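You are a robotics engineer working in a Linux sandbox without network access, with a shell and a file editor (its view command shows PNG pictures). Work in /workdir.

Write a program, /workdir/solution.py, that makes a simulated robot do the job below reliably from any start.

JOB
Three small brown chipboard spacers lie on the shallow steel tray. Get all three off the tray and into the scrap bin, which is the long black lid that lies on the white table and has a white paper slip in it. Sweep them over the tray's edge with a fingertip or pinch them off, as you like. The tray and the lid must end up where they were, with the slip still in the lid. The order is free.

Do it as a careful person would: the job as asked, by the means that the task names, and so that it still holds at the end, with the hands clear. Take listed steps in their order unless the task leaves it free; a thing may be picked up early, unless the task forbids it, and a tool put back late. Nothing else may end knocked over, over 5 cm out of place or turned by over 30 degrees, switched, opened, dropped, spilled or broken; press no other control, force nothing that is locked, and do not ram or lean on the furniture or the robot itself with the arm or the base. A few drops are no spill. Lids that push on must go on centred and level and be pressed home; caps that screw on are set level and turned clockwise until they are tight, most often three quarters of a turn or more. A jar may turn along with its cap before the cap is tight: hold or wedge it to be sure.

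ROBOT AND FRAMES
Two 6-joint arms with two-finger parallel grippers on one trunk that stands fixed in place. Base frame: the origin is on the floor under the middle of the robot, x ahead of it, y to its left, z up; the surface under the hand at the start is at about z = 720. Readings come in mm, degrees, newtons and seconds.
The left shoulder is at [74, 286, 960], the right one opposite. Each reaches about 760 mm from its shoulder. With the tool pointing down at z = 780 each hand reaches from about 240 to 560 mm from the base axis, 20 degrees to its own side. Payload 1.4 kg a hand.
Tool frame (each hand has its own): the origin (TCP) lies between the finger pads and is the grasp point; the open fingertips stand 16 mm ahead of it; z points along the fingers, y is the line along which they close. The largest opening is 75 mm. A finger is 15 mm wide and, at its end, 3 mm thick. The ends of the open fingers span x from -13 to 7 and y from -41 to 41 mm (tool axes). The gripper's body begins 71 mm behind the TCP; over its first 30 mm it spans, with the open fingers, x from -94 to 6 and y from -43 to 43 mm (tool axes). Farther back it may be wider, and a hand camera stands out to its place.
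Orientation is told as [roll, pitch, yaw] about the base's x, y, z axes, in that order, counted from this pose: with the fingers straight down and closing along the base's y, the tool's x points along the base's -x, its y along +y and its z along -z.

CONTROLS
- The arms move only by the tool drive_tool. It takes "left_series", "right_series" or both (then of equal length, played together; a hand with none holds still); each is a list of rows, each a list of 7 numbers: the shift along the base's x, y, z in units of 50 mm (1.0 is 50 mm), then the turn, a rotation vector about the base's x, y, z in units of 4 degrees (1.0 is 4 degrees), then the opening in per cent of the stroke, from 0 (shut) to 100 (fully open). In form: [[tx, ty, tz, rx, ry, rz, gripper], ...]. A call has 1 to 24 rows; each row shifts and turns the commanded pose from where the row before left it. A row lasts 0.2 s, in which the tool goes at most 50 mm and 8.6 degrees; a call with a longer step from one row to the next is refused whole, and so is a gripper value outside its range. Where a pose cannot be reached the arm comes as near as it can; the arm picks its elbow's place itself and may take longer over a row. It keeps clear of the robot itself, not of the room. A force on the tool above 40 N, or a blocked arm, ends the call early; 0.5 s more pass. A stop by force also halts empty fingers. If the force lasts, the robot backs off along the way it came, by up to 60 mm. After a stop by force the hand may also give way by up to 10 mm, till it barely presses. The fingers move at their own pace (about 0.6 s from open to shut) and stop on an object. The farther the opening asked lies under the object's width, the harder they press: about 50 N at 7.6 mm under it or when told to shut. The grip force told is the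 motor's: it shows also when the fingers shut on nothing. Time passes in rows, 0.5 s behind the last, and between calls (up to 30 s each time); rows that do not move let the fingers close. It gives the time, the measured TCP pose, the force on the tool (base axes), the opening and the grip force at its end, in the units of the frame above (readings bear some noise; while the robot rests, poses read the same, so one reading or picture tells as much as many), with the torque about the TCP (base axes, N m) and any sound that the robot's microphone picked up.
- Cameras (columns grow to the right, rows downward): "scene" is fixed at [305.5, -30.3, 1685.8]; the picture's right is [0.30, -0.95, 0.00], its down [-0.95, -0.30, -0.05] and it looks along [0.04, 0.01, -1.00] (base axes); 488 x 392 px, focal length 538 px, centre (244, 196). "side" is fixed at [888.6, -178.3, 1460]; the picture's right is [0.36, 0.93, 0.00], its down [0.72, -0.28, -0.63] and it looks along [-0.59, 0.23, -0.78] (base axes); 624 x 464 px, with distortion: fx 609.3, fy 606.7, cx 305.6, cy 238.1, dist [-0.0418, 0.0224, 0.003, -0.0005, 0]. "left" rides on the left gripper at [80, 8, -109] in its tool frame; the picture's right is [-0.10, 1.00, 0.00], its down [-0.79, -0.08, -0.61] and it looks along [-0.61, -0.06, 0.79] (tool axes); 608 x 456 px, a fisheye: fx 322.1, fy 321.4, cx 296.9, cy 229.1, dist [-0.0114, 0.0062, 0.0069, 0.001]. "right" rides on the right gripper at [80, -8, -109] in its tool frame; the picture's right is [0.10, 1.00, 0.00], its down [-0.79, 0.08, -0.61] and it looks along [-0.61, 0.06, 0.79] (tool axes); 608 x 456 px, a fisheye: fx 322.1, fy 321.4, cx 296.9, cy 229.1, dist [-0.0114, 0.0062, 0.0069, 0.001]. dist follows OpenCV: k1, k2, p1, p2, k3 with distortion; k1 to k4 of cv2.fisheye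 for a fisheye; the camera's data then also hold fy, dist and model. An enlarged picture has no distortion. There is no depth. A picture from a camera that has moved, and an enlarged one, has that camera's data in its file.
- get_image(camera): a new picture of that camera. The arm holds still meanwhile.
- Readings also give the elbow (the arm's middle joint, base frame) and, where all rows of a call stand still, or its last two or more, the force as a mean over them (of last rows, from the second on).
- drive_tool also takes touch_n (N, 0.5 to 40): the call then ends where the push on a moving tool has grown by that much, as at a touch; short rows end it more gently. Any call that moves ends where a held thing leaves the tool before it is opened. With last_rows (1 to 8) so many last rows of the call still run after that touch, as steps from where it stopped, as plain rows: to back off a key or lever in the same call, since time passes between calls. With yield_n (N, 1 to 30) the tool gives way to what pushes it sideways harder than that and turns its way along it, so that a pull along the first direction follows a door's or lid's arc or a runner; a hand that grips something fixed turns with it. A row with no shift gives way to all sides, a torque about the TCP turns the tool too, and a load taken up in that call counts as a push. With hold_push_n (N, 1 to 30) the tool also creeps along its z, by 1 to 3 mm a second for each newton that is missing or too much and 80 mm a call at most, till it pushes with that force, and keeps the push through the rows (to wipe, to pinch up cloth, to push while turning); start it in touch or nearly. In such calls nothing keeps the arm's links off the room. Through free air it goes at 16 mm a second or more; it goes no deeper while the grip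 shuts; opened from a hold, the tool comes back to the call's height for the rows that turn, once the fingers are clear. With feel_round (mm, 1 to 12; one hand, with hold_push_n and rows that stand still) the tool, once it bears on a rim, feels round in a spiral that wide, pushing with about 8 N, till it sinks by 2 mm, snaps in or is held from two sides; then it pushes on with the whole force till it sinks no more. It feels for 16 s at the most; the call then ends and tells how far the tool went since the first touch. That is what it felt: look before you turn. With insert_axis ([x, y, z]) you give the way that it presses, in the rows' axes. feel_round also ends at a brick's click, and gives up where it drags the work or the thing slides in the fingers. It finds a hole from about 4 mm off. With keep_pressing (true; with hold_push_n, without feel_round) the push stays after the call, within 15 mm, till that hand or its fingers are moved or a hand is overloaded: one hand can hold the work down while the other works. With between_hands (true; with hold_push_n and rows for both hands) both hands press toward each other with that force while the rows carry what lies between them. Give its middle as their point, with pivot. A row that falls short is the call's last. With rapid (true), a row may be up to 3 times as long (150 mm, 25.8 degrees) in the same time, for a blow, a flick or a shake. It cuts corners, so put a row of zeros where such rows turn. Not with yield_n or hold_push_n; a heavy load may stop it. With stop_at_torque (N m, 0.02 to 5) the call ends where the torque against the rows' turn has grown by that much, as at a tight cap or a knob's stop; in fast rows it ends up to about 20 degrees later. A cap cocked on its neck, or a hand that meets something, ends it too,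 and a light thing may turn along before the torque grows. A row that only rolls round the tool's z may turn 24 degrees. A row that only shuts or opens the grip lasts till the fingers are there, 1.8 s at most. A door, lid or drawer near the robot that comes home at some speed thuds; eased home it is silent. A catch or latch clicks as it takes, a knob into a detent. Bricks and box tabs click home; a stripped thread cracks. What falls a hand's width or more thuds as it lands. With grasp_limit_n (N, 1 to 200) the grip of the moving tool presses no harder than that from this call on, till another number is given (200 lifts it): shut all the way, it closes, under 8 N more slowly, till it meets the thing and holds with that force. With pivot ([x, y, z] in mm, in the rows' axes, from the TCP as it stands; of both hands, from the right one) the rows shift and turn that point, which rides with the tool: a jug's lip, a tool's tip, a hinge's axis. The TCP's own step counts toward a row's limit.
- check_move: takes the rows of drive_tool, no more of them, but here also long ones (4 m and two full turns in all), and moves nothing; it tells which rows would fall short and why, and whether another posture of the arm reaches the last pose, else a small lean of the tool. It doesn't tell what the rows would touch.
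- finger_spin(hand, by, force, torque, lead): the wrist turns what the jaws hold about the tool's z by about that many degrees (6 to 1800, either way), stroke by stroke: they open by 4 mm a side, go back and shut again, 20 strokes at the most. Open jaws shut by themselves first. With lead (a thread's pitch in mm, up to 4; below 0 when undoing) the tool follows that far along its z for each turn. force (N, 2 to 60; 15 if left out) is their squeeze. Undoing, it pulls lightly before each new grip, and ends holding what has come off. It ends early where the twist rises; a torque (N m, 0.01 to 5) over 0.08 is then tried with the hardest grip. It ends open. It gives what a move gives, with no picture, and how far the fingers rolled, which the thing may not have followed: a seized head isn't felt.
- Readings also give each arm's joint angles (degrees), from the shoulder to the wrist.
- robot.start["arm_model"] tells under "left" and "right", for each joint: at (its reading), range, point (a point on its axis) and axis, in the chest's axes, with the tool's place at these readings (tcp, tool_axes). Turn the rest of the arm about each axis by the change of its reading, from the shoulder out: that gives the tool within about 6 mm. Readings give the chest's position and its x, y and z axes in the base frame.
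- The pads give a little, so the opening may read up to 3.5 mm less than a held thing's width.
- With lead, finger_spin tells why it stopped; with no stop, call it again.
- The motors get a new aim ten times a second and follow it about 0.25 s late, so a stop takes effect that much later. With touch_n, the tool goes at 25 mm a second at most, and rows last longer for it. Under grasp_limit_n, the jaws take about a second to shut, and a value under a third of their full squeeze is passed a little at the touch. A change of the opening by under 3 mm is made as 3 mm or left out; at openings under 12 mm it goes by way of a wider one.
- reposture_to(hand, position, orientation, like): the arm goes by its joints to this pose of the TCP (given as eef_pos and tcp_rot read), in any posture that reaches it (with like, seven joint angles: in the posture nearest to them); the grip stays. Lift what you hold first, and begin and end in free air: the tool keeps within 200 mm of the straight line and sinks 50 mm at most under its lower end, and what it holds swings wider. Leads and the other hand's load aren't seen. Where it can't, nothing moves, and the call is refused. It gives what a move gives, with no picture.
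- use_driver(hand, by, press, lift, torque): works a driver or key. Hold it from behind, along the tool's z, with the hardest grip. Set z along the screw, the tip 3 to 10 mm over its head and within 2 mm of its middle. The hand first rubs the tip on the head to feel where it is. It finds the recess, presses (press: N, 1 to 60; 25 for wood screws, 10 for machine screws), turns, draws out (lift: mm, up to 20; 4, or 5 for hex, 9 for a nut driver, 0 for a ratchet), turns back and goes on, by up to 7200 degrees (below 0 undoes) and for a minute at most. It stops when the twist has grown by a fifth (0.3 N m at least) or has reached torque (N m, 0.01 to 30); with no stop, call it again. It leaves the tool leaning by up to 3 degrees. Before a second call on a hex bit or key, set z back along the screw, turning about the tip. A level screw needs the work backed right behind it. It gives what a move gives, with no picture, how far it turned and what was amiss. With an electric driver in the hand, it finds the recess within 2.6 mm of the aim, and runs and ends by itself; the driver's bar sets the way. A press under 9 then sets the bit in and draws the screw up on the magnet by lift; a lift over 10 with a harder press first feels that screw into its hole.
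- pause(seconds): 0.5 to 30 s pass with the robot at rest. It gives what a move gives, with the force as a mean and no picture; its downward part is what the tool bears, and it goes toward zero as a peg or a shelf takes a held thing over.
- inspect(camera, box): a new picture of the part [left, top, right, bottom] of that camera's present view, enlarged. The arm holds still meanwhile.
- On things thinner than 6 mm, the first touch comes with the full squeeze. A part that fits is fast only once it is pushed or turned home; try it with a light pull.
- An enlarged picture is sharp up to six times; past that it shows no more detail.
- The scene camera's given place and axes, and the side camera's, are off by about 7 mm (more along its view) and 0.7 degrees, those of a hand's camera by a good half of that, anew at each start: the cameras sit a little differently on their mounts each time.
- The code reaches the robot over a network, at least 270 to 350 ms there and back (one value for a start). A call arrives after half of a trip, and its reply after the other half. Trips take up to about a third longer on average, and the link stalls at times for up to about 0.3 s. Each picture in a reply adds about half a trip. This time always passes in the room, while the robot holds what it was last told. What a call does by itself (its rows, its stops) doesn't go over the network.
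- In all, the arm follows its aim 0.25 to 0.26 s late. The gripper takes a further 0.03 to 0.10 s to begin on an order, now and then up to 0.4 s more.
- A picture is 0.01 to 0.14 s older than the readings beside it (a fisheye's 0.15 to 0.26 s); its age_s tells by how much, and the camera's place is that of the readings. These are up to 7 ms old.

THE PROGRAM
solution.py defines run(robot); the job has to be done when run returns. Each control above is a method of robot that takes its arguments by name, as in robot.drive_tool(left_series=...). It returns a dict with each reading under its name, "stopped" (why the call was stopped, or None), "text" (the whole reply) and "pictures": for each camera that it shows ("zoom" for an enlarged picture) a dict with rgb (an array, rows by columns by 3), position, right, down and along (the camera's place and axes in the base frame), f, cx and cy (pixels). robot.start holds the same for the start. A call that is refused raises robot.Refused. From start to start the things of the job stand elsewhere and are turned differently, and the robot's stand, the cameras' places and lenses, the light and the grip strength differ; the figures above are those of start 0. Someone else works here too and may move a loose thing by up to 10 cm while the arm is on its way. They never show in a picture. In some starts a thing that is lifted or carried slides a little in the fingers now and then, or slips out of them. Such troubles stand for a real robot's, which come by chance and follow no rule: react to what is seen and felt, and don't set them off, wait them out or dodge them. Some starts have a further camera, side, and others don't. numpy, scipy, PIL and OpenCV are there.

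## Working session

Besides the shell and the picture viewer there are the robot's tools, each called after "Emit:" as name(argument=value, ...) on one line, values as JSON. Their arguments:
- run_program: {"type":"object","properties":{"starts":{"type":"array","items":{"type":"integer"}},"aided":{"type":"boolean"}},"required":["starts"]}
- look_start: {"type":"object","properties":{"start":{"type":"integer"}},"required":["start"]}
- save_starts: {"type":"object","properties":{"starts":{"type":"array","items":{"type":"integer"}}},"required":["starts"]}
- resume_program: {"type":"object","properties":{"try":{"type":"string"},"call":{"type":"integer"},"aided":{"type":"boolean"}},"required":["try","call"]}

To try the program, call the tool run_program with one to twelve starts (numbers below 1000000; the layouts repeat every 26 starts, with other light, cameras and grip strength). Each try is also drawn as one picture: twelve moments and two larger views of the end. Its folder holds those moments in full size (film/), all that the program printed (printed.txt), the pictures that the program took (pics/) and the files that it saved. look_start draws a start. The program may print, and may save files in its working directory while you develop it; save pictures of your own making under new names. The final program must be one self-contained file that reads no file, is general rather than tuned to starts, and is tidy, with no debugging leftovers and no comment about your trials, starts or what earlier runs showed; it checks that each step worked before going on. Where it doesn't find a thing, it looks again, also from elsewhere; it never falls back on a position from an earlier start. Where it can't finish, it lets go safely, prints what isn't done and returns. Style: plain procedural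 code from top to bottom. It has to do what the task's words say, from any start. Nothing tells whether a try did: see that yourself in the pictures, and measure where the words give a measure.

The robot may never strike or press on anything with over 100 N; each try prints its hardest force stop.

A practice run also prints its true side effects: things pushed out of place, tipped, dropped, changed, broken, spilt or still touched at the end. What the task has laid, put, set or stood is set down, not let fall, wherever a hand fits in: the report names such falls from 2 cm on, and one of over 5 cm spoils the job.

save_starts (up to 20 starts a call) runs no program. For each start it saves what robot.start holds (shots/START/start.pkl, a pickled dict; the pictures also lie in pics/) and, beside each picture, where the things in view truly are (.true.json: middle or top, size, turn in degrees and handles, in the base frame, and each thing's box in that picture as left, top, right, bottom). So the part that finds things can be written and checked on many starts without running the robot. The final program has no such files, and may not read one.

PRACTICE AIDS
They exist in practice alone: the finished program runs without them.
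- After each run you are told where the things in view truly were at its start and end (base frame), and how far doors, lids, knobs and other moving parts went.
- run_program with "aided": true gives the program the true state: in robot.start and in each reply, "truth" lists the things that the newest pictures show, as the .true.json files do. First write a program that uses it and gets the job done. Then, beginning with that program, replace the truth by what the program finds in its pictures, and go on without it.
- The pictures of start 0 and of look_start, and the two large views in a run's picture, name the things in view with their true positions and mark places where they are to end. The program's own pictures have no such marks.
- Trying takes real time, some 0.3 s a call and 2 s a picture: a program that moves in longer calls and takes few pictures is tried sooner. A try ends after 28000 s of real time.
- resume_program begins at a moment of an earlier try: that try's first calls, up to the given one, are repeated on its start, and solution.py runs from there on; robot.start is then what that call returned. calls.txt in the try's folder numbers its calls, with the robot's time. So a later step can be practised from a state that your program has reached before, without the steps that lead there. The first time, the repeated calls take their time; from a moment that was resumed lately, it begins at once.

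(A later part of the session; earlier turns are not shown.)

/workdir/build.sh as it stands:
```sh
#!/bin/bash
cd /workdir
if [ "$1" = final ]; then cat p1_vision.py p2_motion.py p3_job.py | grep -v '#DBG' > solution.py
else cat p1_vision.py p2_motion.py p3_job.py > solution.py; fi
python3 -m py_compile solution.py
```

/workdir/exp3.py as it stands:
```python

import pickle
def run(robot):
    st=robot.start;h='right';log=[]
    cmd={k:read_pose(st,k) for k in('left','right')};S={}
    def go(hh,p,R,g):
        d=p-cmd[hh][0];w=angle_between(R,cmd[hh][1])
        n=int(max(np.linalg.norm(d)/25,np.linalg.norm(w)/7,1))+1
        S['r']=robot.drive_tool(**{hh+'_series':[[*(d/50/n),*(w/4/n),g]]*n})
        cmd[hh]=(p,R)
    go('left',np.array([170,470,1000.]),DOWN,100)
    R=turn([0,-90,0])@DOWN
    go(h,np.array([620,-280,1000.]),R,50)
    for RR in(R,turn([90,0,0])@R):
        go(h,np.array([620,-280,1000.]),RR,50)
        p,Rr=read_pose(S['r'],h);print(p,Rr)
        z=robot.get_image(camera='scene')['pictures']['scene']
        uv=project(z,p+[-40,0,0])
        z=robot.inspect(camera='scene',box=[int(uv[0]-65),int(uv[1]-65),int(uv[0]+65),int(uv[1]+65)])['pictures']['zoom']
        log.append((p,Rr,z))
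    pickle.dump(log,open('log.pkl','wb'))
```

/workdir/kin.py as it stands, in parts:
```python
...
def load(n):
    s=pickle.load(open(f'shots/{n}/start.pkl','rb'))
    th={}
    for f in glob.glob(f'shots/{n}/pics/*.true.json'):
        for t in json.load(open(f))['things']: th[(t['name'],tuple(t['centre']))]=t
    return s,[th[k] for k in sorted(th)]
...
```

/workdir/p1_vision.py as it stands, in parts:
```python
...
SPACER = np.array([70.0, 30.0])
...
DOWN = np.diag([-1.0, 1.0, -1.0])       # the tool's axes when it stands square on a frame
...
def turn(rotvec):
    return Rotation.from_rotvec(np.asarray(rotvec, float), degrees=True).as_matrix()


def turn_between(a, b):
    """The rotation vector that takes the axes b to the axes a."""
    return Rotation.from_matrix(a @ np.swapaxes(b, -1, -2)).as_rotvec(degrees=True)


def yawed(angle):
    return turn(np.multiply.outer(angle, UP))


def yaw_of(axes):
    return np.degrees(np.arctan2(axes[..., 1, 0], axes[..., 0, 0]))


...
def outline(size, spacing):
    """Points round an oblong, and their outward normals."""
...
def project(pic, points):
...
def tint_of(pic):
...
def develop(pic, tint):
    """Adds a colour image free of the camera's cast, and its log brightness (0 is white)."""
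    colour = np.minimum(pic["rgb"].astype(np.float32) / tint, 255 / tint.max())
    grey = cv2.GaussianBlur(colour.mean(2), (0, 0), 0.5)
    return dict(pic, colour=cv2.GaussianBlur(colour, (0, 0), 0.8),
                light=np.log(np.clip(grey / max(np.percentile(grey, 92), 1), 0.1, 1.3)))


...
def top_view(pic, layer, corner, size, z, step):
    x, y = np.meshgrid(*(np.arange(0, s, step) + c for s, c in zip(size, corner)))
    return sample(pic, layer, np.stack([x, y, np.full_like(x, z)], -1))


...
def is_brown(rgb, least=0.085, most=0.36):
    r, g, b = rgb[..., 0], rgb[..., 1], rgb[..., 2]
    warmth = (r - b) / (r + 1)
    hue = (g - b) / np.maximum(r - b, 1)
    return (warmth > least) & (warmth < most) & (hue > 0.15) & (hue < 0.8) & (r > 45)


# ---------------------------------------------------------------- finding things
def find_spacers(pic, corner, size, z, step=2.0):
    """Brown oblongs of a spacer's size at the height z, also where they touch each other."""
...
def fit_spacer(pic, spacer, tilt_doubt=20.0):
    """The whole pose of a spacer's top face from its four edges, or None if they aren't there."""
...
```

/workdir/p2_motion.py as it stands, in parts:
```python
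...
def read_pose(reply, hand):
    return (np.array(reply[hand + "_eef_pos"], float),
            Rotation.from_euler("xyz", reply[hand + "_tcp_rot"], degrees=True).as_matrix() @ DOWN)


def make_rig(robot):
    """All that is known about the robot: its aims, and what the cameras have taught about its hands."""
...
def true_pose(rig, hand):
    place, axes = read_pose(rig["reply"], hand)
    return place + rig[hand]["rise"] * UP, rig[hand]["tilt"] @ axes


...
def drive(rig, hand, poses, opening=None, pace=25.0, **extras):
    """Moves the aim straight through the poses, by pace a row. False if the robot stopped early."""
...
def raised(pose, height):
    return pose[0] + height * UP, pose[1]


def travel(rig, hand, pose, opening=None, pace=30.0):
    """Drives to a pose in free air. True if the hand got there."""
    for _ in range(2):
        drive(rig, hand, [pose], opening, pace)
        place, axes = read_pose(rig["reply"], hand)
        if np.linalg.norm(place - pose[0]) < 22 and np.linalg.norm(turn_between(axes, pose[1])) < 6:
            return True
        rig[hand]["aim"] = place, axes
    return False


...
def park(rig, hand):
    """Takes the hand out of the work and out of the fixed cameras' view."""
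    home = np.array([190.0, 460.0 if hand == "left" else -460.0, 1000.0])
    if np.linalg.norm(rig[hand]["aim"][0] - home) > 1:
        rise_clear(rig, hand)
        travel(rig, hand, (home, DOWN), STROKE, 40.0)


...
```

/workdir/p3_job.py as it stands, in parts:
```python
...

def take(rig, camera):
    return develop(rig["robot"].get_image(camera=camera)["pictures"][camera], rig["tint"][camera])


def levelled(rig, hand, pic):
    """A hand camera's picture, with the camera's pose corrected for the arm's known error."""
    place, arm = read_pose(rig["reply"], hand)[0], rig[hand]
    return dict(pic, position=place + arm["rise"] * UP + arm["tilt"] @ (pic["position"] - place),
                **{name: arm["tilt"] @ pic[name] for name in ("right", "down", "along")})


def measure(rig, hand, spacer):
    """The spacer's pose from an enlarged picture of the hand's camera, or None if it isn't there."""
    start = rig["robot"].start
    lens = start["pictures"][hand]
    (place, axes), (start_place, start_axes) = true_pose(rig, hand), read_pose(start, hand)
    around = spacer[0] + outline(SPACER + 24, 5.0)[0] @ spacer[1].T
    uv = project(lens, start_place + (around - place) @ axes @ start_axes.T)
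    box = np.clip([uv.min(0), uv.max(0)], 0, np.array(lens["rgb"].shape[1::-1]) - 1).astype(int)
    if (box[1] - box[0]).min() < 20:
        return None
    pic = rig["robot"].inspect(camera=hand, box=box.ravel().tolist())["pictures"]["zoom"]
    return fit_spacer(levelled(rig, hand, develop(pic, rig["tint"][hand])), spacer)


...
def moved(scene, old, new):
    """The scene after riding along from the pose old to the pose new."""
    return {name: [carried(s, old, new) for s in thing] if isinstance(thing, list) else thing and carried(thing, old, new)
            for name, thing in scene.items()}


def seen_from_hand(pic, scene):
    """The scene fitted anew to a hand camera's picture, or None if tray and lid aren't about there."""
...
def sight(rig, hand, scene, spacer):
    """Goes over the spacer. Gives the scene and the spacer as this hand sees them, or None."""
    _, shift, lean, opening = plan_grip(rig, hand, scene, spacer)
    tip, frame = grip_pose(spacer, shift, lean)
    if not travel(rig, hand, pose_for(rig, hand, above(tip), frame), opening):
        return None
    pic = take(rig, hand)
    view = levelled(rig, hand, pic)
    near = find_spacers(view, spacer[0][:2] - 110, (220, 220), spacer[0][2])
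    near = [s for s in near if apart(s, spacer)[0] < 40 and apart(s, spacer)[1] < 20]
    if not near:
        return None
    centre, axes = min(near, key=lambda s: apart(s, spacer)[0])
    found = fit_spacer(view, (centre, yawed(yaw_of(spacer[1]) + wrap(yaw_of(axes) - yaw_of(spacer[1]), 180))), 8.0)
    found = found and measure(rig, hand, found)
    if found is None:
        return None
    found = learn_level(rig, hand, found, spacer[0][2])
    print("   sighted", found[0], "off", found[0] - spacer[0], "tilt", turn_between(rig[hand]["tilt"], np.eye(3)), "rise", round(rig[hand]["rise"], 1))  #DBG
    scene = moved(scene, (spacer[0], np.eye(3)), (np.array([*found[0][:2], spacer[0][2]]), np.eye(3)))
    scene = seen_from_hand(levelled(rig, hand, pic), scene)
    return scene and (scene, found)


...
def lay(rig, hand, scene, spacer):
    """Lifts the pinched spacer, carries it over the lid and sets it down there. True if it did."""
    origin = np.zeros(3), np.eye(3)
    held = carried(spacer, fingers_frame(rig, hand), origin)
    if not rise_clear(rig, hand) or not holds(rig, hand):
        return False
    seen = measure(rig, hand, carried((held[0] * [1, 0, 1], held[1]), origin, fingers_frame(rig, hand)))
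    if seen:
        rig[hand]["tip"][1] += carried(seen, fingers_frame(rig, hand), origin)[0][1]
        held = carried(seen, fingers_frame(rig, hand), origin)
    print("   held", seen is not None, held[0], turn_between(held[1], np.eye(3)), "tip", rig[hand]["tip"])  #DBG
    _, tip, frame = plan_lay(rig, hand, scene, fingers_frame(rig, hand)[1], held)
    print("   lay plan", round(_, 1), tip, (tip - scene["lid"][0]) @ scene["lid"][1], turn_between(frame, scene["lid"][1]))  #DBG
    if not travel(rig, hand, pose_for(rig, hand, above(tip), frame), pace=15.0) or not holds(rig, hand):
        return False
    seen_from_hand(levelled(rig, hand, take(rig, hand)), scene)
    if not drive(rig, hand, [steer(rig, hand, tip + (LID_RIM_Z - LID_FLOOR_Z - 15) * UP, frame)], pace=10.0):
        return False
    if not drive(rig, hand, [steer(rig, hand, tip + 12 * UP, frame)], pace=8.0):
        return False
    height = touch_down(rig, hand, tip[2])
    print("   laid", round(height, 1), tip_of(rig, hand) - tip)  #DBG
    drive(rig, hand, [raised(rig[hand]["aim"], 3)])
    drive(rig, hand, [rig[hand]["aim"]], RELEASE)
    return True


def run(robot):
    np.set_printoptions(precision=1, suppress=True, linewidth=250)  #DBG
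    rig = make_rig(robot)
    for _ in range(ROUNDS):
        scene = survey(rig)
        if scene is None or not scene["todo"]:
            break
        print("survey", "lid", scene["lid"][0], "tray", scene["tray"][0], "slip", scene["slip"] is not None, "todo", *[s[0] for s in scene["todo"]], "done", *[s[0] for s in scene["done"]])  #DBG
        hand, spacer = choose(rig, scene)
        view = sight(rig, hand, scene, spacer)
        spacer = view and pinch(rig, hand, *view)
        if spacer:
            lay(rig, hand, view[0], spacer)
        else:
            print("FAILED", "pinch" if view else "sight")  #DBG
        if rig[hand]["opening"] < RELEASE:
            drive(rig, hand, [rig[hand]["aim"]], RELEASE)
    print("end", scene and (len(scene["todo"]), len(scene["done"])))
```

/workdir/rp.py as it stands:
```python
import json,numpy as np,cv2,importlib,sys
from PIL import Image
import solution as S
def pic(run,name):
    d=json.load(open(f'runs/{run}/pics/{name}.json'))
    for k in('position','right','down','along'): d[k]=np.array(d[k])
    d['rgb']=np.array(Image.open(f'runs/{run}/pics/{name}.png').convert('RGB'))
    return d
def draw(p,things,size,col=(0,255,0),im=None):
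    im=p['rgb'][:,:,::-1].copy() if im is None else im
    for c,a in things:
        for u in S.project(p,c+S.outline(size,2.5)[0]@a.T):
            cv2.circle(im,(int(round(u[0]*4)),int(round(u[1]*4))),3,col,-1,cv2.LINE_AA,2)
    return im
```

View /workdir/view/m.png

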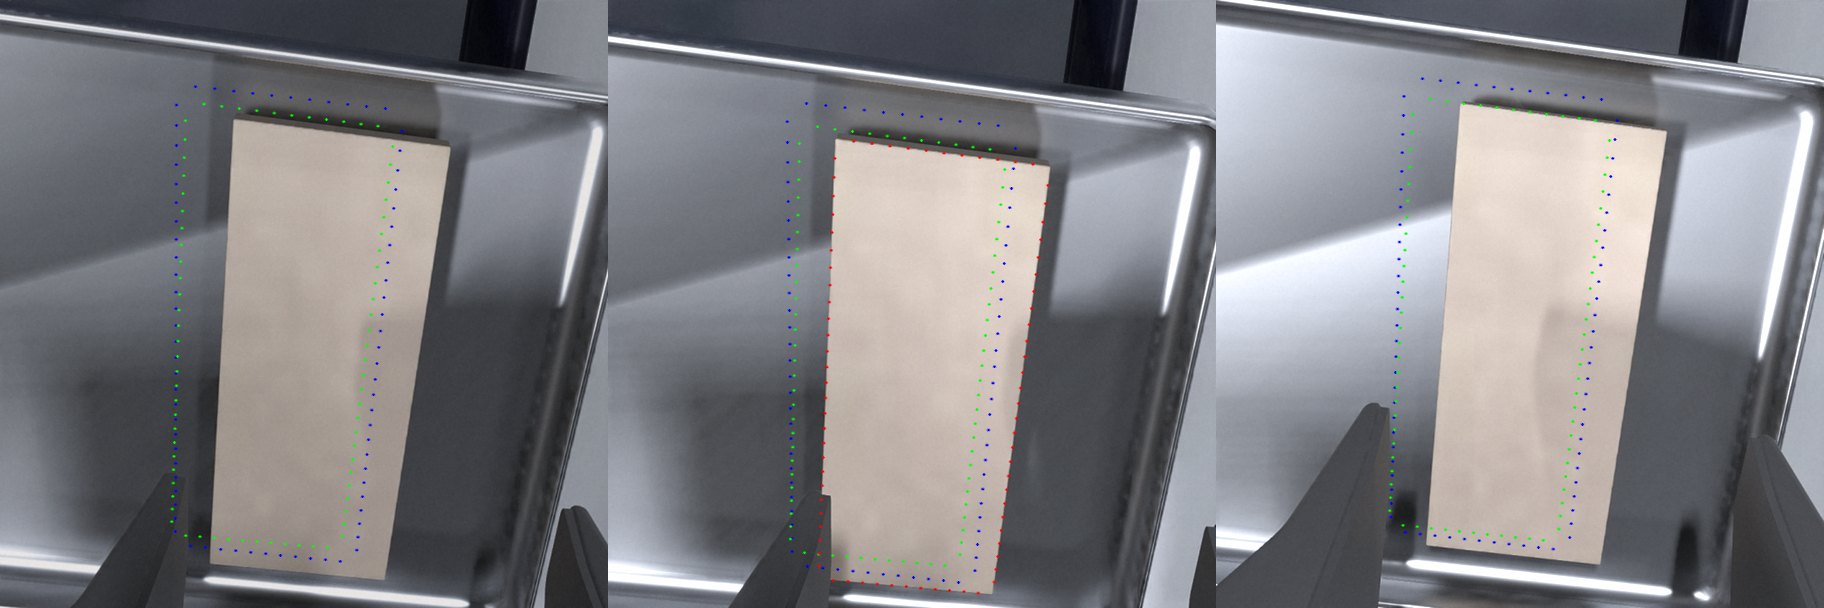

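```bash
cd /workdir && for r in 007_start0 007_start1; do python3 - <<E
import json,glob,numpy as np,os
fs=sorted(glob.glob('runs/$r/pics/*.json'))
for f in fs:
    n=os.path.basename(f)
    if 'scene' in n or 'side' in n or n.startswith('000'): continue
    d=json.load(open(f)); print(n,d['position'],d['along'],d.get('age_s'))
E
done; sed -n 60,68p runs/007_start0/calls.txt | cut -c1-400
```

```text
007_right.json [498.4, -225.5, 951.2] [-0.0706, 0.6103, -0.789] 0.232
008_zoom.json [498.5, -225.5, 951.3] [-0.0705, 0.6104, -0.7889] 0.248
010_zoom.json [505.0, -224.1, 927.2] [-0.1254, 0.5745, -0.8089] 0.243
018_zoom.json [503.0, -223.9, 952.7] [-0.1506, 0.5558, -0.8175] 0.231
020_right.json [472.2, -116.3, 956.7] [-0.1256, 0.5527, -0.8238] 0.249
035_right.json [447.5, -222.6, 956.4] [-0.1385, 0.5691, -0.8105] 0.235
036_zoom.json [447.5, -222.6, 956.4] [-0.1384, 0.5691, -0.8104] 0.251
038_zoom.json [447.8, -229.5, 927.6] [-0.1298, 0.5695, -0.8117] 0.243
046_zoom.json [446.4, -231.0, 955.9] [-0.1517, 0.5578, -0.816] 0.231
048_right.json [525.9, -149.2, 933.4] [-0.1369, 0.7538, -0.6426] 0.239
064_right.json [540.1, -65.3, 953.2] [0.1005, -0.5808, -0.8078] 0.242
065_zoom.json [539.3, -65.7, 951.3] [0.0949, -0.582, -0.8076] 0.235
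070_right.json [539.1, -65.4, 947.3] [0.0838, -0.5846, -0.8069] 0.235
071_zoom.json [539.7, -64.9, 949.7] [0.0936, -0.5832, -0.8069] 0.251
073_zoom.json [531.5, -60.8, 918.6] [0.06, -0.579, -0.8131] 0.239
080_right.json [544.5, -84.1, 956.1] [0.0564, -0.464, -0.8841] 0.245
081_zoom.json [543.7, -84.0, 954.0] [0.05, -0.465, -0.8839] 0.231
086_right.json [542.5, -84.4, 957.5] [0.0619, -0.4631, -0.8842] 0.231
087_zoom.json [541.7, -84.6, 955.5] [0.0551, -0.4641, -0.8841] 0.251
092_right.json [543.8, -87.5, 956.4] [0.0628, -0.4622, -0.8845] 0.241
093_zoom.json [542.9, -87.7, 954.0] [0.0542, -0.4639, -0.8842] 0.244
097_right.json [543.0, -85.9, 960.1] [0.0669, -0.4639, -0.8834] 0.251
098_zoom.json [541.7, -86.3, 955.8] [0.0535, -0.466, -0.8831] 0.24
103_right.json [542.4, -86.2, 962.6] [0.0729, -0.4604, -0.8847] 0.24
104_zoom.json [542.3, -86.3, 962.3] [0.0719, -0.4606, -0.8847] 0.24
107_zoom.json [538.2, -59.4, 925.7] [0.0669, -0.568, -0.8203] 0.238
114_zoom.json [536.0, -59.7, 947.4] [0.0281, -0.5806, -0.8137] 0.254
116_right.json [411.4, 98.2, 960.1] [0.2452, -0.4931, -0.8347] 0.241
007_left.json [431.1, 356.2, 949.8] [-0.0332, -0.6182, -0.7853] 0.203
008_zoom.json [431.1, 356.2, 949.8] [-0.0332, -0.6182, -0.7853] 0.22
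010_zoom.json [423.7, 350.6, 923.3] [-0.012, -0.6425, -0.7663] 0.218
018_zoom.json [419.3, 351.3, 948.1] [-0.0312, -0.6378, -0.7695] 0.216
021_left.json [446.9, 237.1, 948.2] [-0.0523, -0.6197, -0.7831] 0.211
037_left.json [367.2, 360.5, 944.0] [-0.008, -0.648, -0.7616] 0.204
038_zoom.json [367.2, 360.4, 944.0] [-0.008, -0.648, -0.7615] 0.222
040_zoom.json [364.0, 346.4, 921.1] [-0.0184, -0.657, -0.7537] 0.22
043_zoom.json [359.8, 346.5, 918.3] [-0.0266, -0.6585, -0.7521] 0.209
050_zoom.json [356.6, 347.2, 947.7] [-0.0459, -0.6525, -0.7564] 0.221
053_left.json [397.2, 240.4, 945.3] [-0.0584, -0.6396, -0.7666] 0.223
067_left.json [488.4, 367.3, 946.1] [-0.0018, -0.6554, -0.7553] 0.205
072_left.json [488.7, 366.8, 945.5] [-0.0016, -0.6525, -0.7578] 0.22
077_left.json [490.0, 366.0, 946.3] [-0.0024, -0.6541, -0.7563] 0.226
078_zoom.json [490.0, 366.0, 946.3] [-0.0023, -0.6541, -0.7563] 0.227
080_zoom.json [482.1, 355.9, 919.3] [-0.0252, -0.6555, -0.7548] 0.228
087_zoom.json [478.4, 355.5, 944.4] [-0.0451, -0.6469, -0.7612] 0.225
090_left.json [399.0, 159.4, 946.5] [-0.0196, -0.6349, -0.7724] 0.207
60 121.3 s drive_tool
61 121.7 s get_image
62 129.6 s drive_tool
63 129.9 s get_image
64 130.5 s inspect
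65 134.1 s drive_tool
66 134.5 s get_image
67 142.5 s drive_tool
68 142.8 s get_image
```

```bash
cd /workdir && cat p1_vision.py p2_motion.py | grep -v '#DBG' > solution.py && cat >> solution.py <<'E'

def watch(rig, hand, n, tag):
    print(tag)
    r = rig["reply"]
    for k in range(n):
        print("  ", r["time"], r[hand + "_eef_pos"], r[hand + "_tcp_rot"], r[hand + "_wrist_force"], r[hand + "_joint angles"])
        r = rig["robot"].pause(seconds=0.5)
    rig["reply"] = r

def run(robot):
    rig = make_rig(robot)
    park(rig, "left"); park(rig, "right")
    pose = np.array([549., -140, 840]), yawed(-84.) @ DOWN
    drive(rig, "right", [pose], 45, 30)
    watch(rig, "right", 12, "fast")
    drive(rig, "right", [raised(pose, -15)], 45, 5)
    watch(rig, "right", 4, "then down")
    park(rig, "right")
    home = rig["right"]["aim"]
    poses = [(home[0] + (pose[0] - home[0]) * s, turn(turn_between(pose[1], home[1]) * s) @ home[1]) for s in (1 - np.cos(np.linspace(0, np.pi, 24)[1:])) / 2]
    drive(rig, "right", poses, 45, 49)
    watch(rig, "right", 6, "eased")
    park(rig, "right")
    pose = np.array([489., -142, 840]), yawed(92.) @ DOWN
    drive(rig, "right", [pose], 45, 30)
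    watch(rig, "right", 5, "fast, near")
E
```

```text
(no output)
```

Emit:
run_program(starts=[0], aided=true)

```text
start 0: the program ran to its end; ended at 66 s after 36 calls; force stops 0; side effects: none; picture: runs/008_start0/film.png
truly, at the start (base frame, mm): chipboard offcut middle [545.0, -140.0, 782.0], turned -176.0 degrees; long black lid middle [473.0, 30.0, 748.0], turned -176.0 degrees; chipboard offcut middle [485.0, -144.0, 782.0], turned -176.0 degrees; chipboard offcut middle [426.0, -149.0, 782.0], turned -176.0 degrees; steel glue dish middle [485.0, -144.0, 783.0], turned 94.0 degrees; white paper slip middle [418.0, 89.0, 725.0], its own corners [[440.0, 135.0, 724.0], [390.0, 132.0, 724.0], [396.0, 42.0, 724.0], [446.0, 46.0, 724.0]], 100% lying open; empty tape core middle [450.0, -438.0, 729.0], turned 90.0 degrees
truly, at the end (base frame, mm): chipboard offcut middle [545.0, -140.0, 782.0], turned -176.0 degrees; long black lid middle [473.0, 30.0, 748.0], turned -176.0 degrees; chipboard offcut middle [485.0, -144.0, 782.0], turned -176.0 degrees; chipboard offcut middle [426.0, -149.0, 782.0], turned -176.0 degrees; steel glue dish middle [485.0, -144.0, 783.0], turned 94.0 degrees; white paper slip middle [418.0, 89.0, 725.0], its own corners [[440.0, 135.0, 724.0], [390.0, 132.0, 724.0], [396.0, 42.0, 724.0], [446.0, 46.0, 724.0]], 100% lying open; empty tape core middle [450.0, -438.0, 729.0], turned 90.0 degrees; strapped black board pack middle [557.0, -31.0, 448.0], turned 90.0 degrees
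2, -83.8] [-0.7, -0.5, 2.4] [13.0, 62.0, 0.0, 40.8, 76.1, 90.0, 96.8]
   16.3 [552.2, -141.2, 848.1] [1.1, 0.2, -83.8] [-0.7, -0.6, 1.0] [13.0, 62.0, 0.0, 40.8, 76.1, 90.0, 96.8]
   17.6 [552.1, -141.2, 848.1] [1.1, 0.2, -83.8] [0.2, -1.2, 1.8] [13.0, 62.0, 0.0, 40.8, 76.1, 90.0, 96.8]
   18.9 [552.1, -141.1, 847.9] [1.1, 0.2, -83.8] [-0.7, -2.0, 1.0] [13.0, 62.0, 0.0, 40.8, 76.1, 90.0, 96.8]
   20.3 [552.0, -141.1, 847.8] [1.1, 0.2, -83.8] [-1.0, -0.4, 1.7] [13.0, 62.0, 0.0, 40.8, 76.1, 90.0, 96.8]
   21.6 [551.9, -141.1, 847.7] [1.1, 0.2, -83.8] [-1.0, 0.4, 1.5] [13.0, 62.0, 0.0, 40.8, 76.1, 90.0, 96.8]
   22.9 [551.9, -141.1, 847.6] [1.0, 0.2, -83.8] [-0.8, -0.1, 0.4] [13.0, 62.0, 0.0, 40.8, 76.1, 90.0, 96.8]
   24.3 [551.6, -141.1, 847.6] [1.0, 0.1, -83.8] [-0.8, -0.2, 1.6] [13.0, 62.0, 0.0, 40.9, 76.1, 90.0, 96.8]
then down
   27.2 [551.3, -140.8, 832.8] [1.0, 0.1, -83.7] [0.6, -0.1, 2.2] [13.1, 62.1, 0.0, 44.1, 72.8, 90.0, 96.8]
   28.6 [551.2, -140.8, 832.6] [0.9, 0.1, -83.7] [0.3, 0.7, 1.4] [13.1, 62.1, 0.0, 44.1, 72.8, 90.0, 96.8]
   29.9 [551.1, -140.7, 832.5] [0.9, 0.1, -83.7] [0.1, -0.7, 1.7] [13.1, 62.1, 0.0, 44.1, 72.8, 90.0, 96.8]
   31.2 [551.1, -140.7, 832.4] [0.9, 0.1, -83.7] [-0.5, 0.0, 1.7] [13.1, 62.1, 0.0, 44.1, 72.8, 90.0, 96.8]
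eased
   42.8 [549.2, -142.8, 844.5] [0.2, 0.2, -83.8] [3.1, 0.2, 0.8] [12.9, 62.2, 0.0, 41.2, 76.4, 89.8, 96.7]
   44.1 [549.2, -142.8, 844.4] [0.2, 0.2, -83.8] [-3.8, -1.0, -0.1] [12.9, 62.2, 0.0, 41.2, 76.4, 89.8, 96.7]
   45.4 [549.1, -142.7, 844.3] [0.2, 0.2, -83.8] [-3.7, -1.7, 0.6] [12.9, 62.2, 0.0, 41.2, 76.4, 89.8, 96.7]
   46.8 [549.1, -142.7, 844.3] [0.2, 0.2, -83.7] [-4.1, -1.3, -0.1] [12.9, 62.2, 0.0, 41.2, 76.4, 89.8, 96.7]
   48.1 [549.1, -142.6, 844.3] [0.2, 0.2, -83.7] [-3.6, -1.6, -0.1] [12.9, 62.3, 0.0, 41.2, 76.4, 89.8, 96.7]
   49.4 [549.1, -142.5, 844.2] [0.2, 0.2, -83.7] [-3.4, -1.1, -0.2] [12.9, 62.3, 0.0, 41.1, 76.4, 89.8, 96.7]
fast, near
   58.5 [488.8, -142.9, 842.6] [-0.2, -0.2, 91.4] [3.1, 1.9, -0.2] [25.1, 50.4, 0.0, 63.7, 65.6, 89.9, -66.3]
   59.9 [488.7, -142.2, 842.6] [-0.3, -0.2, 91.5] [-1.2, -0.7, 0.2] [25.2, 50.4, 0.0, 63.8, 65.5, 89.9, -66.3]
   61.2 [488.7, -142.2, 842.5] [-0.3, -0.2, 91.5] [-0.2, -0.9, -0.1] [25.2, 50.4, 0.0, 63.8, 65.5, 89.9, -66.3]
   62.6 [488.7, -142.1, 842.5] [-0.3, -0.2, 91.5] [-1.5, -1.1, 1.1] [25.2, 50.4, 0.0, 63.8, 65.5, 89.9, -66.3]
   64.0 [488.7, -142.1, 842.5] [-0.3, -0.2, 91.5] [-1.1, -1.4, 0.5] [25.2, 50.4, 0.0, 63.8, 65.5, 89.9, -66.3]
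```

```bash
cd /workdir && head -8 runs/008_start0/printed.txt; cut -c1-200 runs/007_start1/printed.txt | grep -v " aim "
```

```text
fast
   9.5 [550.8, -142.1, 846.7] [0.8, 0.1, -83.8] [-11.2, -3.7, 0.1] [13.0, 62.0, 0.0, 41.2, 76.1, 90.0, 96.8]
   10.9 [552.5, -141.3, 848.6] [1.2, 0.2, -83.8] [-0.1, -0.4, 1.7] [13.0, 62.0, 0.0, 40.7, 76.1, 90.0, 96.8]
   12.3 [552.4, -141.3, 848.5] [1.2, 0.2, -83.8] [-1.0, -0.1, 1.3] [13.0, 62.0, 0.0, 40.8, 76.1, 90.0, 96.8]
   13.6 [552.3, -141.3, 848.3] [1.2, 0.2, -83.8] [-0.4, -1.2, 1.0] [13.0, 62.0, 0.0, 40.8, 76.1, 90.0, 96.8]
   14.9 [552.3, -141.2, 848.2] [1.2, 0.2, -83.8] [-0.7, -0.5, 2.4] [13.0, 62.0, 0.0, 40.8, 76.1, 90.0, 96.8]
   16.3 [552.2, -141.2, 848.1] [1.1, 0.2, -83.8] [-0.7, -0.6, 1.0] [13.0, 62.0, 0.0, 40.8, 76.1, 90.0, 96.8]
   17.6 [552.1, -141.2, 848.1] [1.1, 0.2, -83.8] [0.2, -1.2, 1.8] [13.0, 62.0, 0.0, 40.8, 76.1, 90.0, 96.8]
   lid/tray [439.7  92.3 776. ] 0.86 0.95
   lid/tray [444.3  14.9 776. ] 0.62 0.36
   lid/tray [439.9  93.2 776. ] 0.86 0.94
survey lid [439.7  92.3 776. ] tray [429.  273.3 790. ] slip True todo [369.2 270.6 784. ] [429.1 274.5 784. ] [491.  278.3 784. ] done
   option left [429.1 274.5 784. ] 92 4.0 8.7
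   option left [429.1 274.5 784. ] -88 4.0 3.4
   sighted [417.6 265.1 784. ] off [-11.5  -9.3   0. ] tilt [2.9 1.9 0. ] rise 0.2
   hand: tray [2.6 3.8] 0.91
   hand: lid [7.5 5. ] 0.19
   grip plan 0.0 0.0 0.0 54.0
   off [-2.1  5.1 20.3] twist [ 0.8  0.9 -0. ]
   touch -1.5
   held True [ 0.7 -0.   5.4] [ 0.4 -2.8  0.7] tip [ 0.   1.5 16. ]
   lay plan 4.1 [442.1 156.8 724. ] [-72.  24. -52.] [ 2.8  0.4 -0.7]
   hand: tray [5.2 1.2] 0.41
   hand: lid [1.3 1.9] 0.42
   laid -1.7 [-0.3 -0.2 -1.7]
   lid/tray [439.   92.5 776. ] 0.86 0.93
   lid/tray [442.4  14.8 776. ] 0.62 0.37
   lid/tray [438.4  92.4 776. ] 0.86 0.93
survey lid [438.4  92.4 776. ] tray [429.7 273.4 790. ] slip True todo [369.9 272.6 784. ] [491.7 278.4 784. ] done [456.3 166.5 728. ]
   option left [369.9 272.6 784. ] 92 9.2 9.4
   option left [369.9 272.6 784. ] -88 9.6 3.5
   option left [491.7 278.4 784. ] 92 12.0 9.4
   option left [491.7 278.4 784. ] -88 12.0 3.5
   sighted [358.8 261.2 784. ] off [-11.1 -11.4   0. ] tilt [3.3 1.9 0. ] rise 0.2
   hand: tray [2.8 4.4] 0.87
   hand: lid [8.7 4.4] 0.32
   grip plan 12.0 0.0 0.0 42.0
   off [ 0.   5.2 20. ] twist [ 1.   0.  -0.4]
   off [-0.1  0.1 17.2] twist [ 0.3  0.  -0.4]
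   touch -1.6
   held True [-1.3  0.   5.4] [ 0.9 -1.7  0.5] tip [ 0.   1.8 16. ]
   lay plan 3.4 [392.  155.8 724. ] [-72. -24. -52.] [ 1.7  0.8 -0.5]
   hand: tray [6.2 2.5] 0.34
   hand: lid [2.5 0. ] 0.44
   laid -1.0 [ 0.5 -0.7 -1. ]
   lid/tray [439.   92.5 776. ] 0.86 0.93
   lid/tray [442.4  14.8 776. ] 0.61 0.37
   lid/tray [439.5  92.5 776. ] 0.86 0.94
survey lid [439.5  92.5 776. ] tray [431.3 273.5 790. ] slip True todo [492.7 278.4 784. ] done [455.4 166.5 728. ] [406.2 168.6 728. ]
   option left [492.7 278.4 784. ] 92 12.0 9.4
   option left [492.7 278.4 784. ] -88 12.0 5.9
FAILED sight
   lid/tray [439.   92.5 776. ] 0.86 0.94
   lid/tray [442.4  14.8 776. ] 0.61 0.37
   lid/tray [439.5  92.5 776. ] 0.86 0.94
survey lid [439.5  92.5 776. ] tray [430.1 273.5 790. ] slip True todo [492.7 278.4 784. ] done [455.4 166.5 728. ] [406.2 168.6 728. ]
   option left [492.7 278.4 784. ] 92 12.0 9.4
   option left [492.7 278.4 784. ] -88 12.0 5.9
FAILED sight
   lid/tray [439.   92.5 776. ] 0.86 0.94
   lid/tray [442.4  14.8 776. ] 0.61 0.37
   lid/tray [439.5  92.5 776. ] 0.86 0.94
survey lid [439.5  92.5 776. ] tray [430.1 273.5 790. ] slip True todo [492.7 278.4 784. ] done [455.4 166.5 728. ] [406.2 168.6 728. ]
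   option left [492.7 278.4 784. ] 92 12.0 9.4
   option left [492.7 278.4 784. ] -88 12.0 5.9
   sighted [479.6 269.5 784. ] off [-13.1  -8.9   0. ] tilt [ 3.1  2.2 -0. ] rise -0.1
   hand: tray [6.3 1.9] 0.93
   hand: lid [3.8 0. ] 0.3
   grip plan 8.0 0.0 0.0 46.0
   off [-1.2  1.1 17.9] twist [-0.1 -0.  -0.2]
   touch -1.4
   held True [-0.9 -0.   5.4] [ 0.3 -1.9  0.1] tip [ 0.   1.3 16. ]
   lay plan 6.8 [400.3  75.9 724. ] [ 12. -24. -52.] [ 1.9  0.3 -0.1]
   hand: tray [42.4 10. ] 0.01
   hand: lid [0.2 5. ] 0.35
   laid 0.3 [ 0.5 -1.1  0.3]
   lid/tray [439.   92.5 776. ] 0.86 0.93
   lid/tray [442.3  16.  776. ] 0.6 0.37
   lid/tray [438.8  93.1 776. ] 0.85 0.93
end (0, 3)
```

```bash
cd /workdir && cat > t8.py <<'E'
from rp import *
np.set_printoptions(precision=1,suppress=True)
run='007_start1'
tint=S.tint_of(pic(run,'000_left'))
ims=[];tops=[]
for w in('067_left','072_left','077_left'):
    p=S.develop(pic(run,w),tint)
    near=S.find_spacers(p,np.array([380,170.]),(220,220),784.)
    print([(c,S.yaw_of(a)) for c,a in near])
    ims.append(draw(p,near,S.SPACER))
    v=S.top_view(p,'colour',np.array([380,170.]),(220,220),784.,1.0)
    m=S.is_brown(v)
    t=np.hstack([np.nan_to_num(v)[:,:,::-1],np.repeat(m[:,:,None]*255,3,2)]).astype(np.uint8)
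    tops.append(cv2.resize(t,(608,304)))
cv2.imwrite('view/m.png',np.vstack([np.hstack(ims),np.hstack(tops)]))
E
./build.sh; python3 t8.py
```

```text
[]
[]
[(array([484., 266., 784.]), np.float64(84.0))]
```

View /workdir/view/m.png

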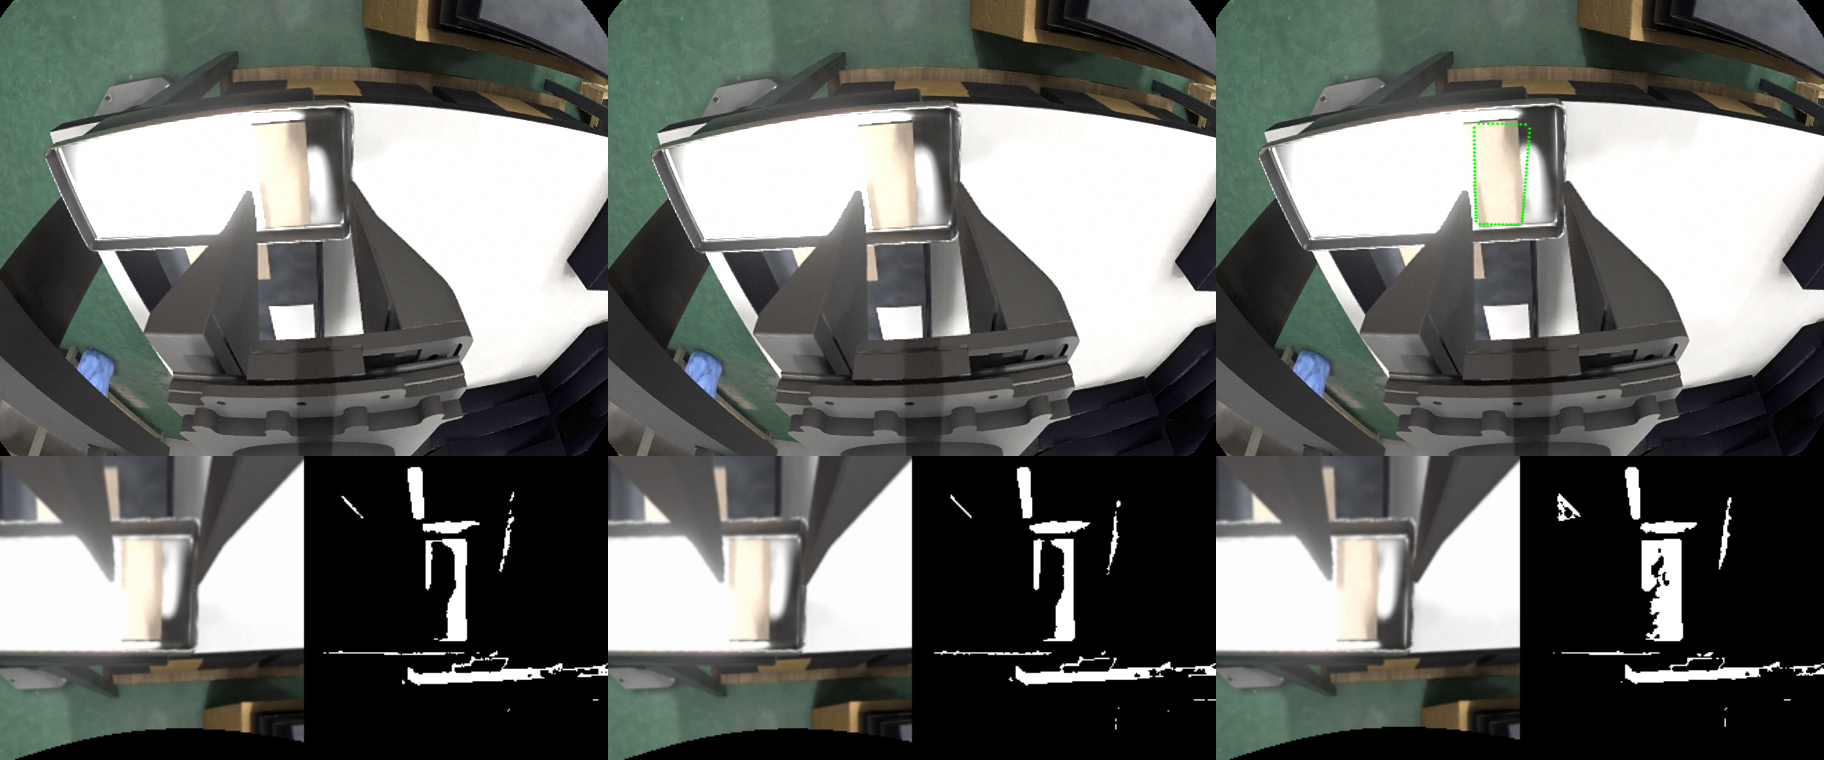

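```bash
cd /workdir && cat > t9.py <<'E'
from rp import *
np.set_printoptions(precision=2,suppress=True,linewidth=200)
run='007_start1'
tint=S.tint_of(pic(run,'000_left'));print(tint)
p=S.develop(pic(run,'067_left'),tint)
for x in range(230,320,5): print(x,p['rgb'][160,x],p['colour'][160,x].round(), p['rgb'][200,x])
fs=['067_left','077_left','078_zoom','080_zoom','087_zoom','090_left']
ims=[Image.open(f'runs/{run}/pics/{f}.png').convert('RGB') for f in fs]
W=608;H=500
M=Image.new('RGB',(W*3,H*2))
for i,im in enumerate(ims):
    im.thumbnail((W,H)); M.paste(im,((i%3)*W,(i//3)*H))
M.save('view/m.png')
E
python3 t9.py
```

```text
[1.   1.   0.99]
230 [255 255 255] [254. 254. 254.] [255 255 255]
235 [255 255 255] [254. 254. 254.] [255 255 254]
240 [255 255 255] [254. 254. 254.] [242 240 240]
245 [254 255 255] [253. 254. 254.] [163 162 161]
250 [255 254 255] [253. 254. 254.] [161 159 157]
255 [254 254 254] [253. 254. 254.] [255 254 254]
260 [254 254 248] [254. 254. 251.] [255 255 251]
265 [253 253 239] [253. 253. 242.] [251 232 211]
270 [255 255 233] [254. 254. 236.] [255 254 234]
275 [254 254 230] [253. 254. 233.] [255 255 237]
280 [255 254 230] [254. 253. 232.] [255 255 237]
285 [253 241 218] [253. 242. 220.] [255 255 233]
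290 [254 232 208] [252. 231. 210.] [255 255 232]
295 [239 218 194] [238. 218. 196.] [255 252 227]
300 [221 201 180] [220. 201. 181.] [239 219 195]
305 [202 184 165] [203. 187. 170.] [215 195 175]
310 [255 255 254] [254. 254. 254.] [195 190 184]
315 [255 255 255] [254. 254. 254.] [232 231 229]
```

View /workdir/view/m.png

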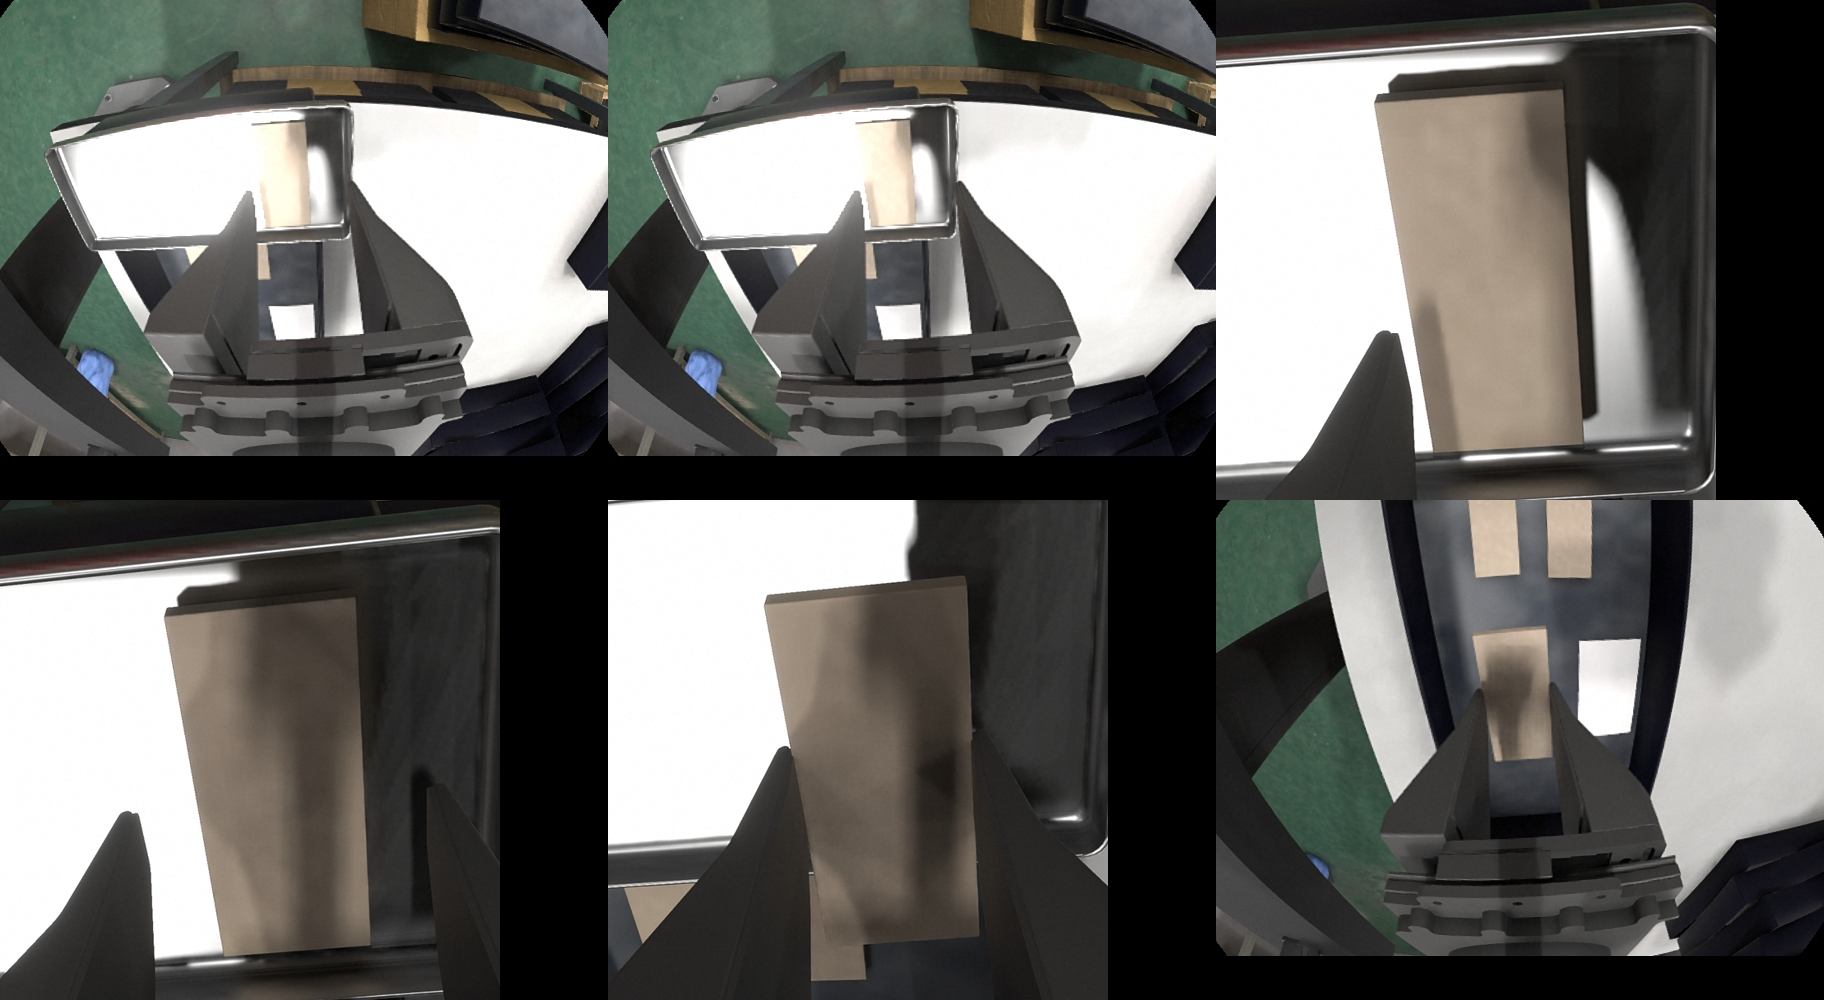

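```bash
cd /workdir && python3 - <<'E'
import re
def sub(f,a,b):
    s=open(f).read(); assert s.count(a)==1,(f,a,s.count(a)); open(f,'w').write(s.replace(a,b))
sub('p1_vision.py','''    hue = (g - b) / np.maximum(r - b, 1)
    return (warmth > least) & (warmth < most) & (hue > 0.15) & (hue < 0.8) & (r > 45)
''','''    hue = (g - b) / np.maximum(r - b, 1)
    washed_out = (r > 243) & (r - b > 14) & (warmth < most) & (hue > 0.15) & (hue < 1.15)
    return washed_out | (warmth > least) & (warmth < most) & (hue > 0.15) & (hue < 0.8) & (r > 45)
''')
sub('p2_motion.py','''def travel(rig, hand, pose, opening=None, pace=30.0):
    """Drives to a pose in free air. True if the hand got there."""
    for _ in range(2):
        drive(rig, hand, [pose], opening, pace)
''','''def come_to_rest(rig, hand):
    """Waits till the soft arm has stopped swinging."""
    for _ in range(5):
        before = read_pose(rig["reply"], hand)[0]
        rig["reply"] = rig["robot"].pause(seconds=0.5)
        if np.linalg.norm(read_pose(rig["reply"], hand)[0] - before) < 0.5:
            break


def travel(rig, hand, pose, opening=None, pace=30.0):
    """Drives to a pose in free air. True if the hand got there."""
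    for _ in range(2):
        drive(rig, hand, [pose], opening, pace)
''')
sub('p3_job.py','''def take(rig, camera):
    return develop(rig["robot"].get_image(camera=camera)["pictures"][camera], rig["tint"][camera])
''','''def tell(reply):  #DBG
    if "truth" in reply:  #DBG
        things = reply["truth"]  #DBG
        things = things["things"] if isinstance(things, dict) and "things" in things else things  #DBG
        print("   TRUTH", *sorted("%s%s/%s" % (t["name"].split()[-1], [round(c) for c in t.get("centre", t.get("top", []))], t.get("turn", t.get("yaw"))) for t in things))  #DBG
    return reply  #DBG
  #DBG
  #DBG
def take(rig, camera):
    reply = rig["robot"].get_image(camera=camera)
    tell(reply)  #DBG
    return develop(reply["pictures"][camera], rig["tint"][camera])
''')
sub('p3_job.py','''def measure(rig, hand, spacer):
    """The spacer's pose from an enlarged picture of the hand's camera, or None if it isn't there."""
    start = rig["robot"].start
    lens = start["pictures"][hand]
    (place, axes), (start_place, start_axes) = true_pose(rig, hand), read_pose(start, hand)
    around = spacer[0] + outline(SPACER + 24, 5.0)[0] @ spacer[1].T
    uv = project(lens, start_place + (around - place) @ axes @ start_axes.T)
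    box = np.clip([uv.min(0), uv.max(0)], 0, np.array(lens["rgb"].shape[1::-1]) - 1).astype(int)
    if (box[1] - box[0]).min() < 20:
        return None
    pic = rig["robot"].inspect(camera=hand, box=box.ravel().tolist())["pictures"]["zoom"]
    return fit_spacer(levelled(rig, hand, develop(pic, rig["tint"][hand])), spacer)
''','''def close_up(rig, hand, thing, size):
    """An enlarged picture, from the hand's camera, of an oblong of that size round the thing."""
    start = rig["robot"].start
    lens = start["pictures"][hand]
    (place, axes), (start_place, start_axes) = true_pose(rig, hand), read_pose(start, hand)
    around = thing[0] + outline(size, 5.0)[0] @ thing[1].T
    uv = project(lens, start_place + (around - place) @ axes @ start_axes.T)
    last = np.array(lens["rgb"].shape[1::-1]) - 1
    first = np.clip(uv.min(0), 0, last - 60)
    box = np.r_[first, np.clip(uv.max(0), first + 60, last)].astype(int)
    pic = rig["robot"].inspect(camera=hand, box=box.tolist())["pictures"]["zoom"]
    return levelled(rig, hand, develop(pic, rig["tint"][hand]))


def measure(rig, hand, spacer):
    """The spacer's whole pose as the resting hand sees it, or None if it isn't about there."""
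    come_to_rest(rig, hand)
    return fit_spacer(close_up(rig, hand, spacer, SPACER + 24), spacer)
''')
sub('p3_job.py','''    pic = take(rig, hand)
    view = levelled(rig, hand, pic)
    near =''','''    come_to_rest(rig, hand)
    view = close_up(rig, hand, spacer, SPACER + 80)
    near =''')
sub('p3_job.py','''    scene = moved(scene, (spacer[0], np.eye(3)), (np.array([*found[0][:2], spacer[0][2]]), np.eye(3)))
    scene = seen_from_hand(levelled(rig, hand, pic), scene)
''','''    scene = moved(scene, spacer, (np.array([*found[0][:2], spacer[0][2]]), yawed(yaw_of(found[1]))))
    seen_from_hand(levelled(rig, hand, take(rig, hand)), scene)
''')
sub('p3_job.py','''    seen_from_hand(levelled(rig, hand, take(rig, hand)), scene)
    if not drive''','''    come_to_rest(rig, hand)
    seen_from_hand(levelled(rig, hand, take(rig, hand)), scene)
    if not drive''')
sub('p3_job.py','''    print("end", scene and (len(scene["todo"]), len(scene["done"])))''','''    print("end", scene and (len(scene["todo"]), len(scene["done"])))
    print("." * 3000)  #DBG''')
E
python3 - <<'E'
import json,glob
f=glob.glob('/workdir/shots/0/pics/*scene*.true.json')[0]
d=json.load(open(f)); print(type(d), list(d.keys())); print(d['things'][:2])
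E
grep -n truth exp3.py exp2.py mot.py | head
```

```text
<class 'dict'> ['time_s', 'things']
[{'name': 'chipboard offcut', 'centre': [545.0, -140.0, 782.0], 'size': [30.0, 70.0, 4.0], 'yaw': -176.0, 'tilt': 0, 'foot_top_z': [780.0, 784.0], 'box': [327, 90, 371, 117]}, {'name': 'long black lid', 'centre': [473.0, 30.0, 748.0], 'size': [170.0, 430.0, 56.0], 'yaw': -176.0, 'tilt': 0, 'foot_top_z': [720.0, 776.0], 'box': [109, 39, 326, 183]}]
exp2.py:6:    tr=st['truth']
```

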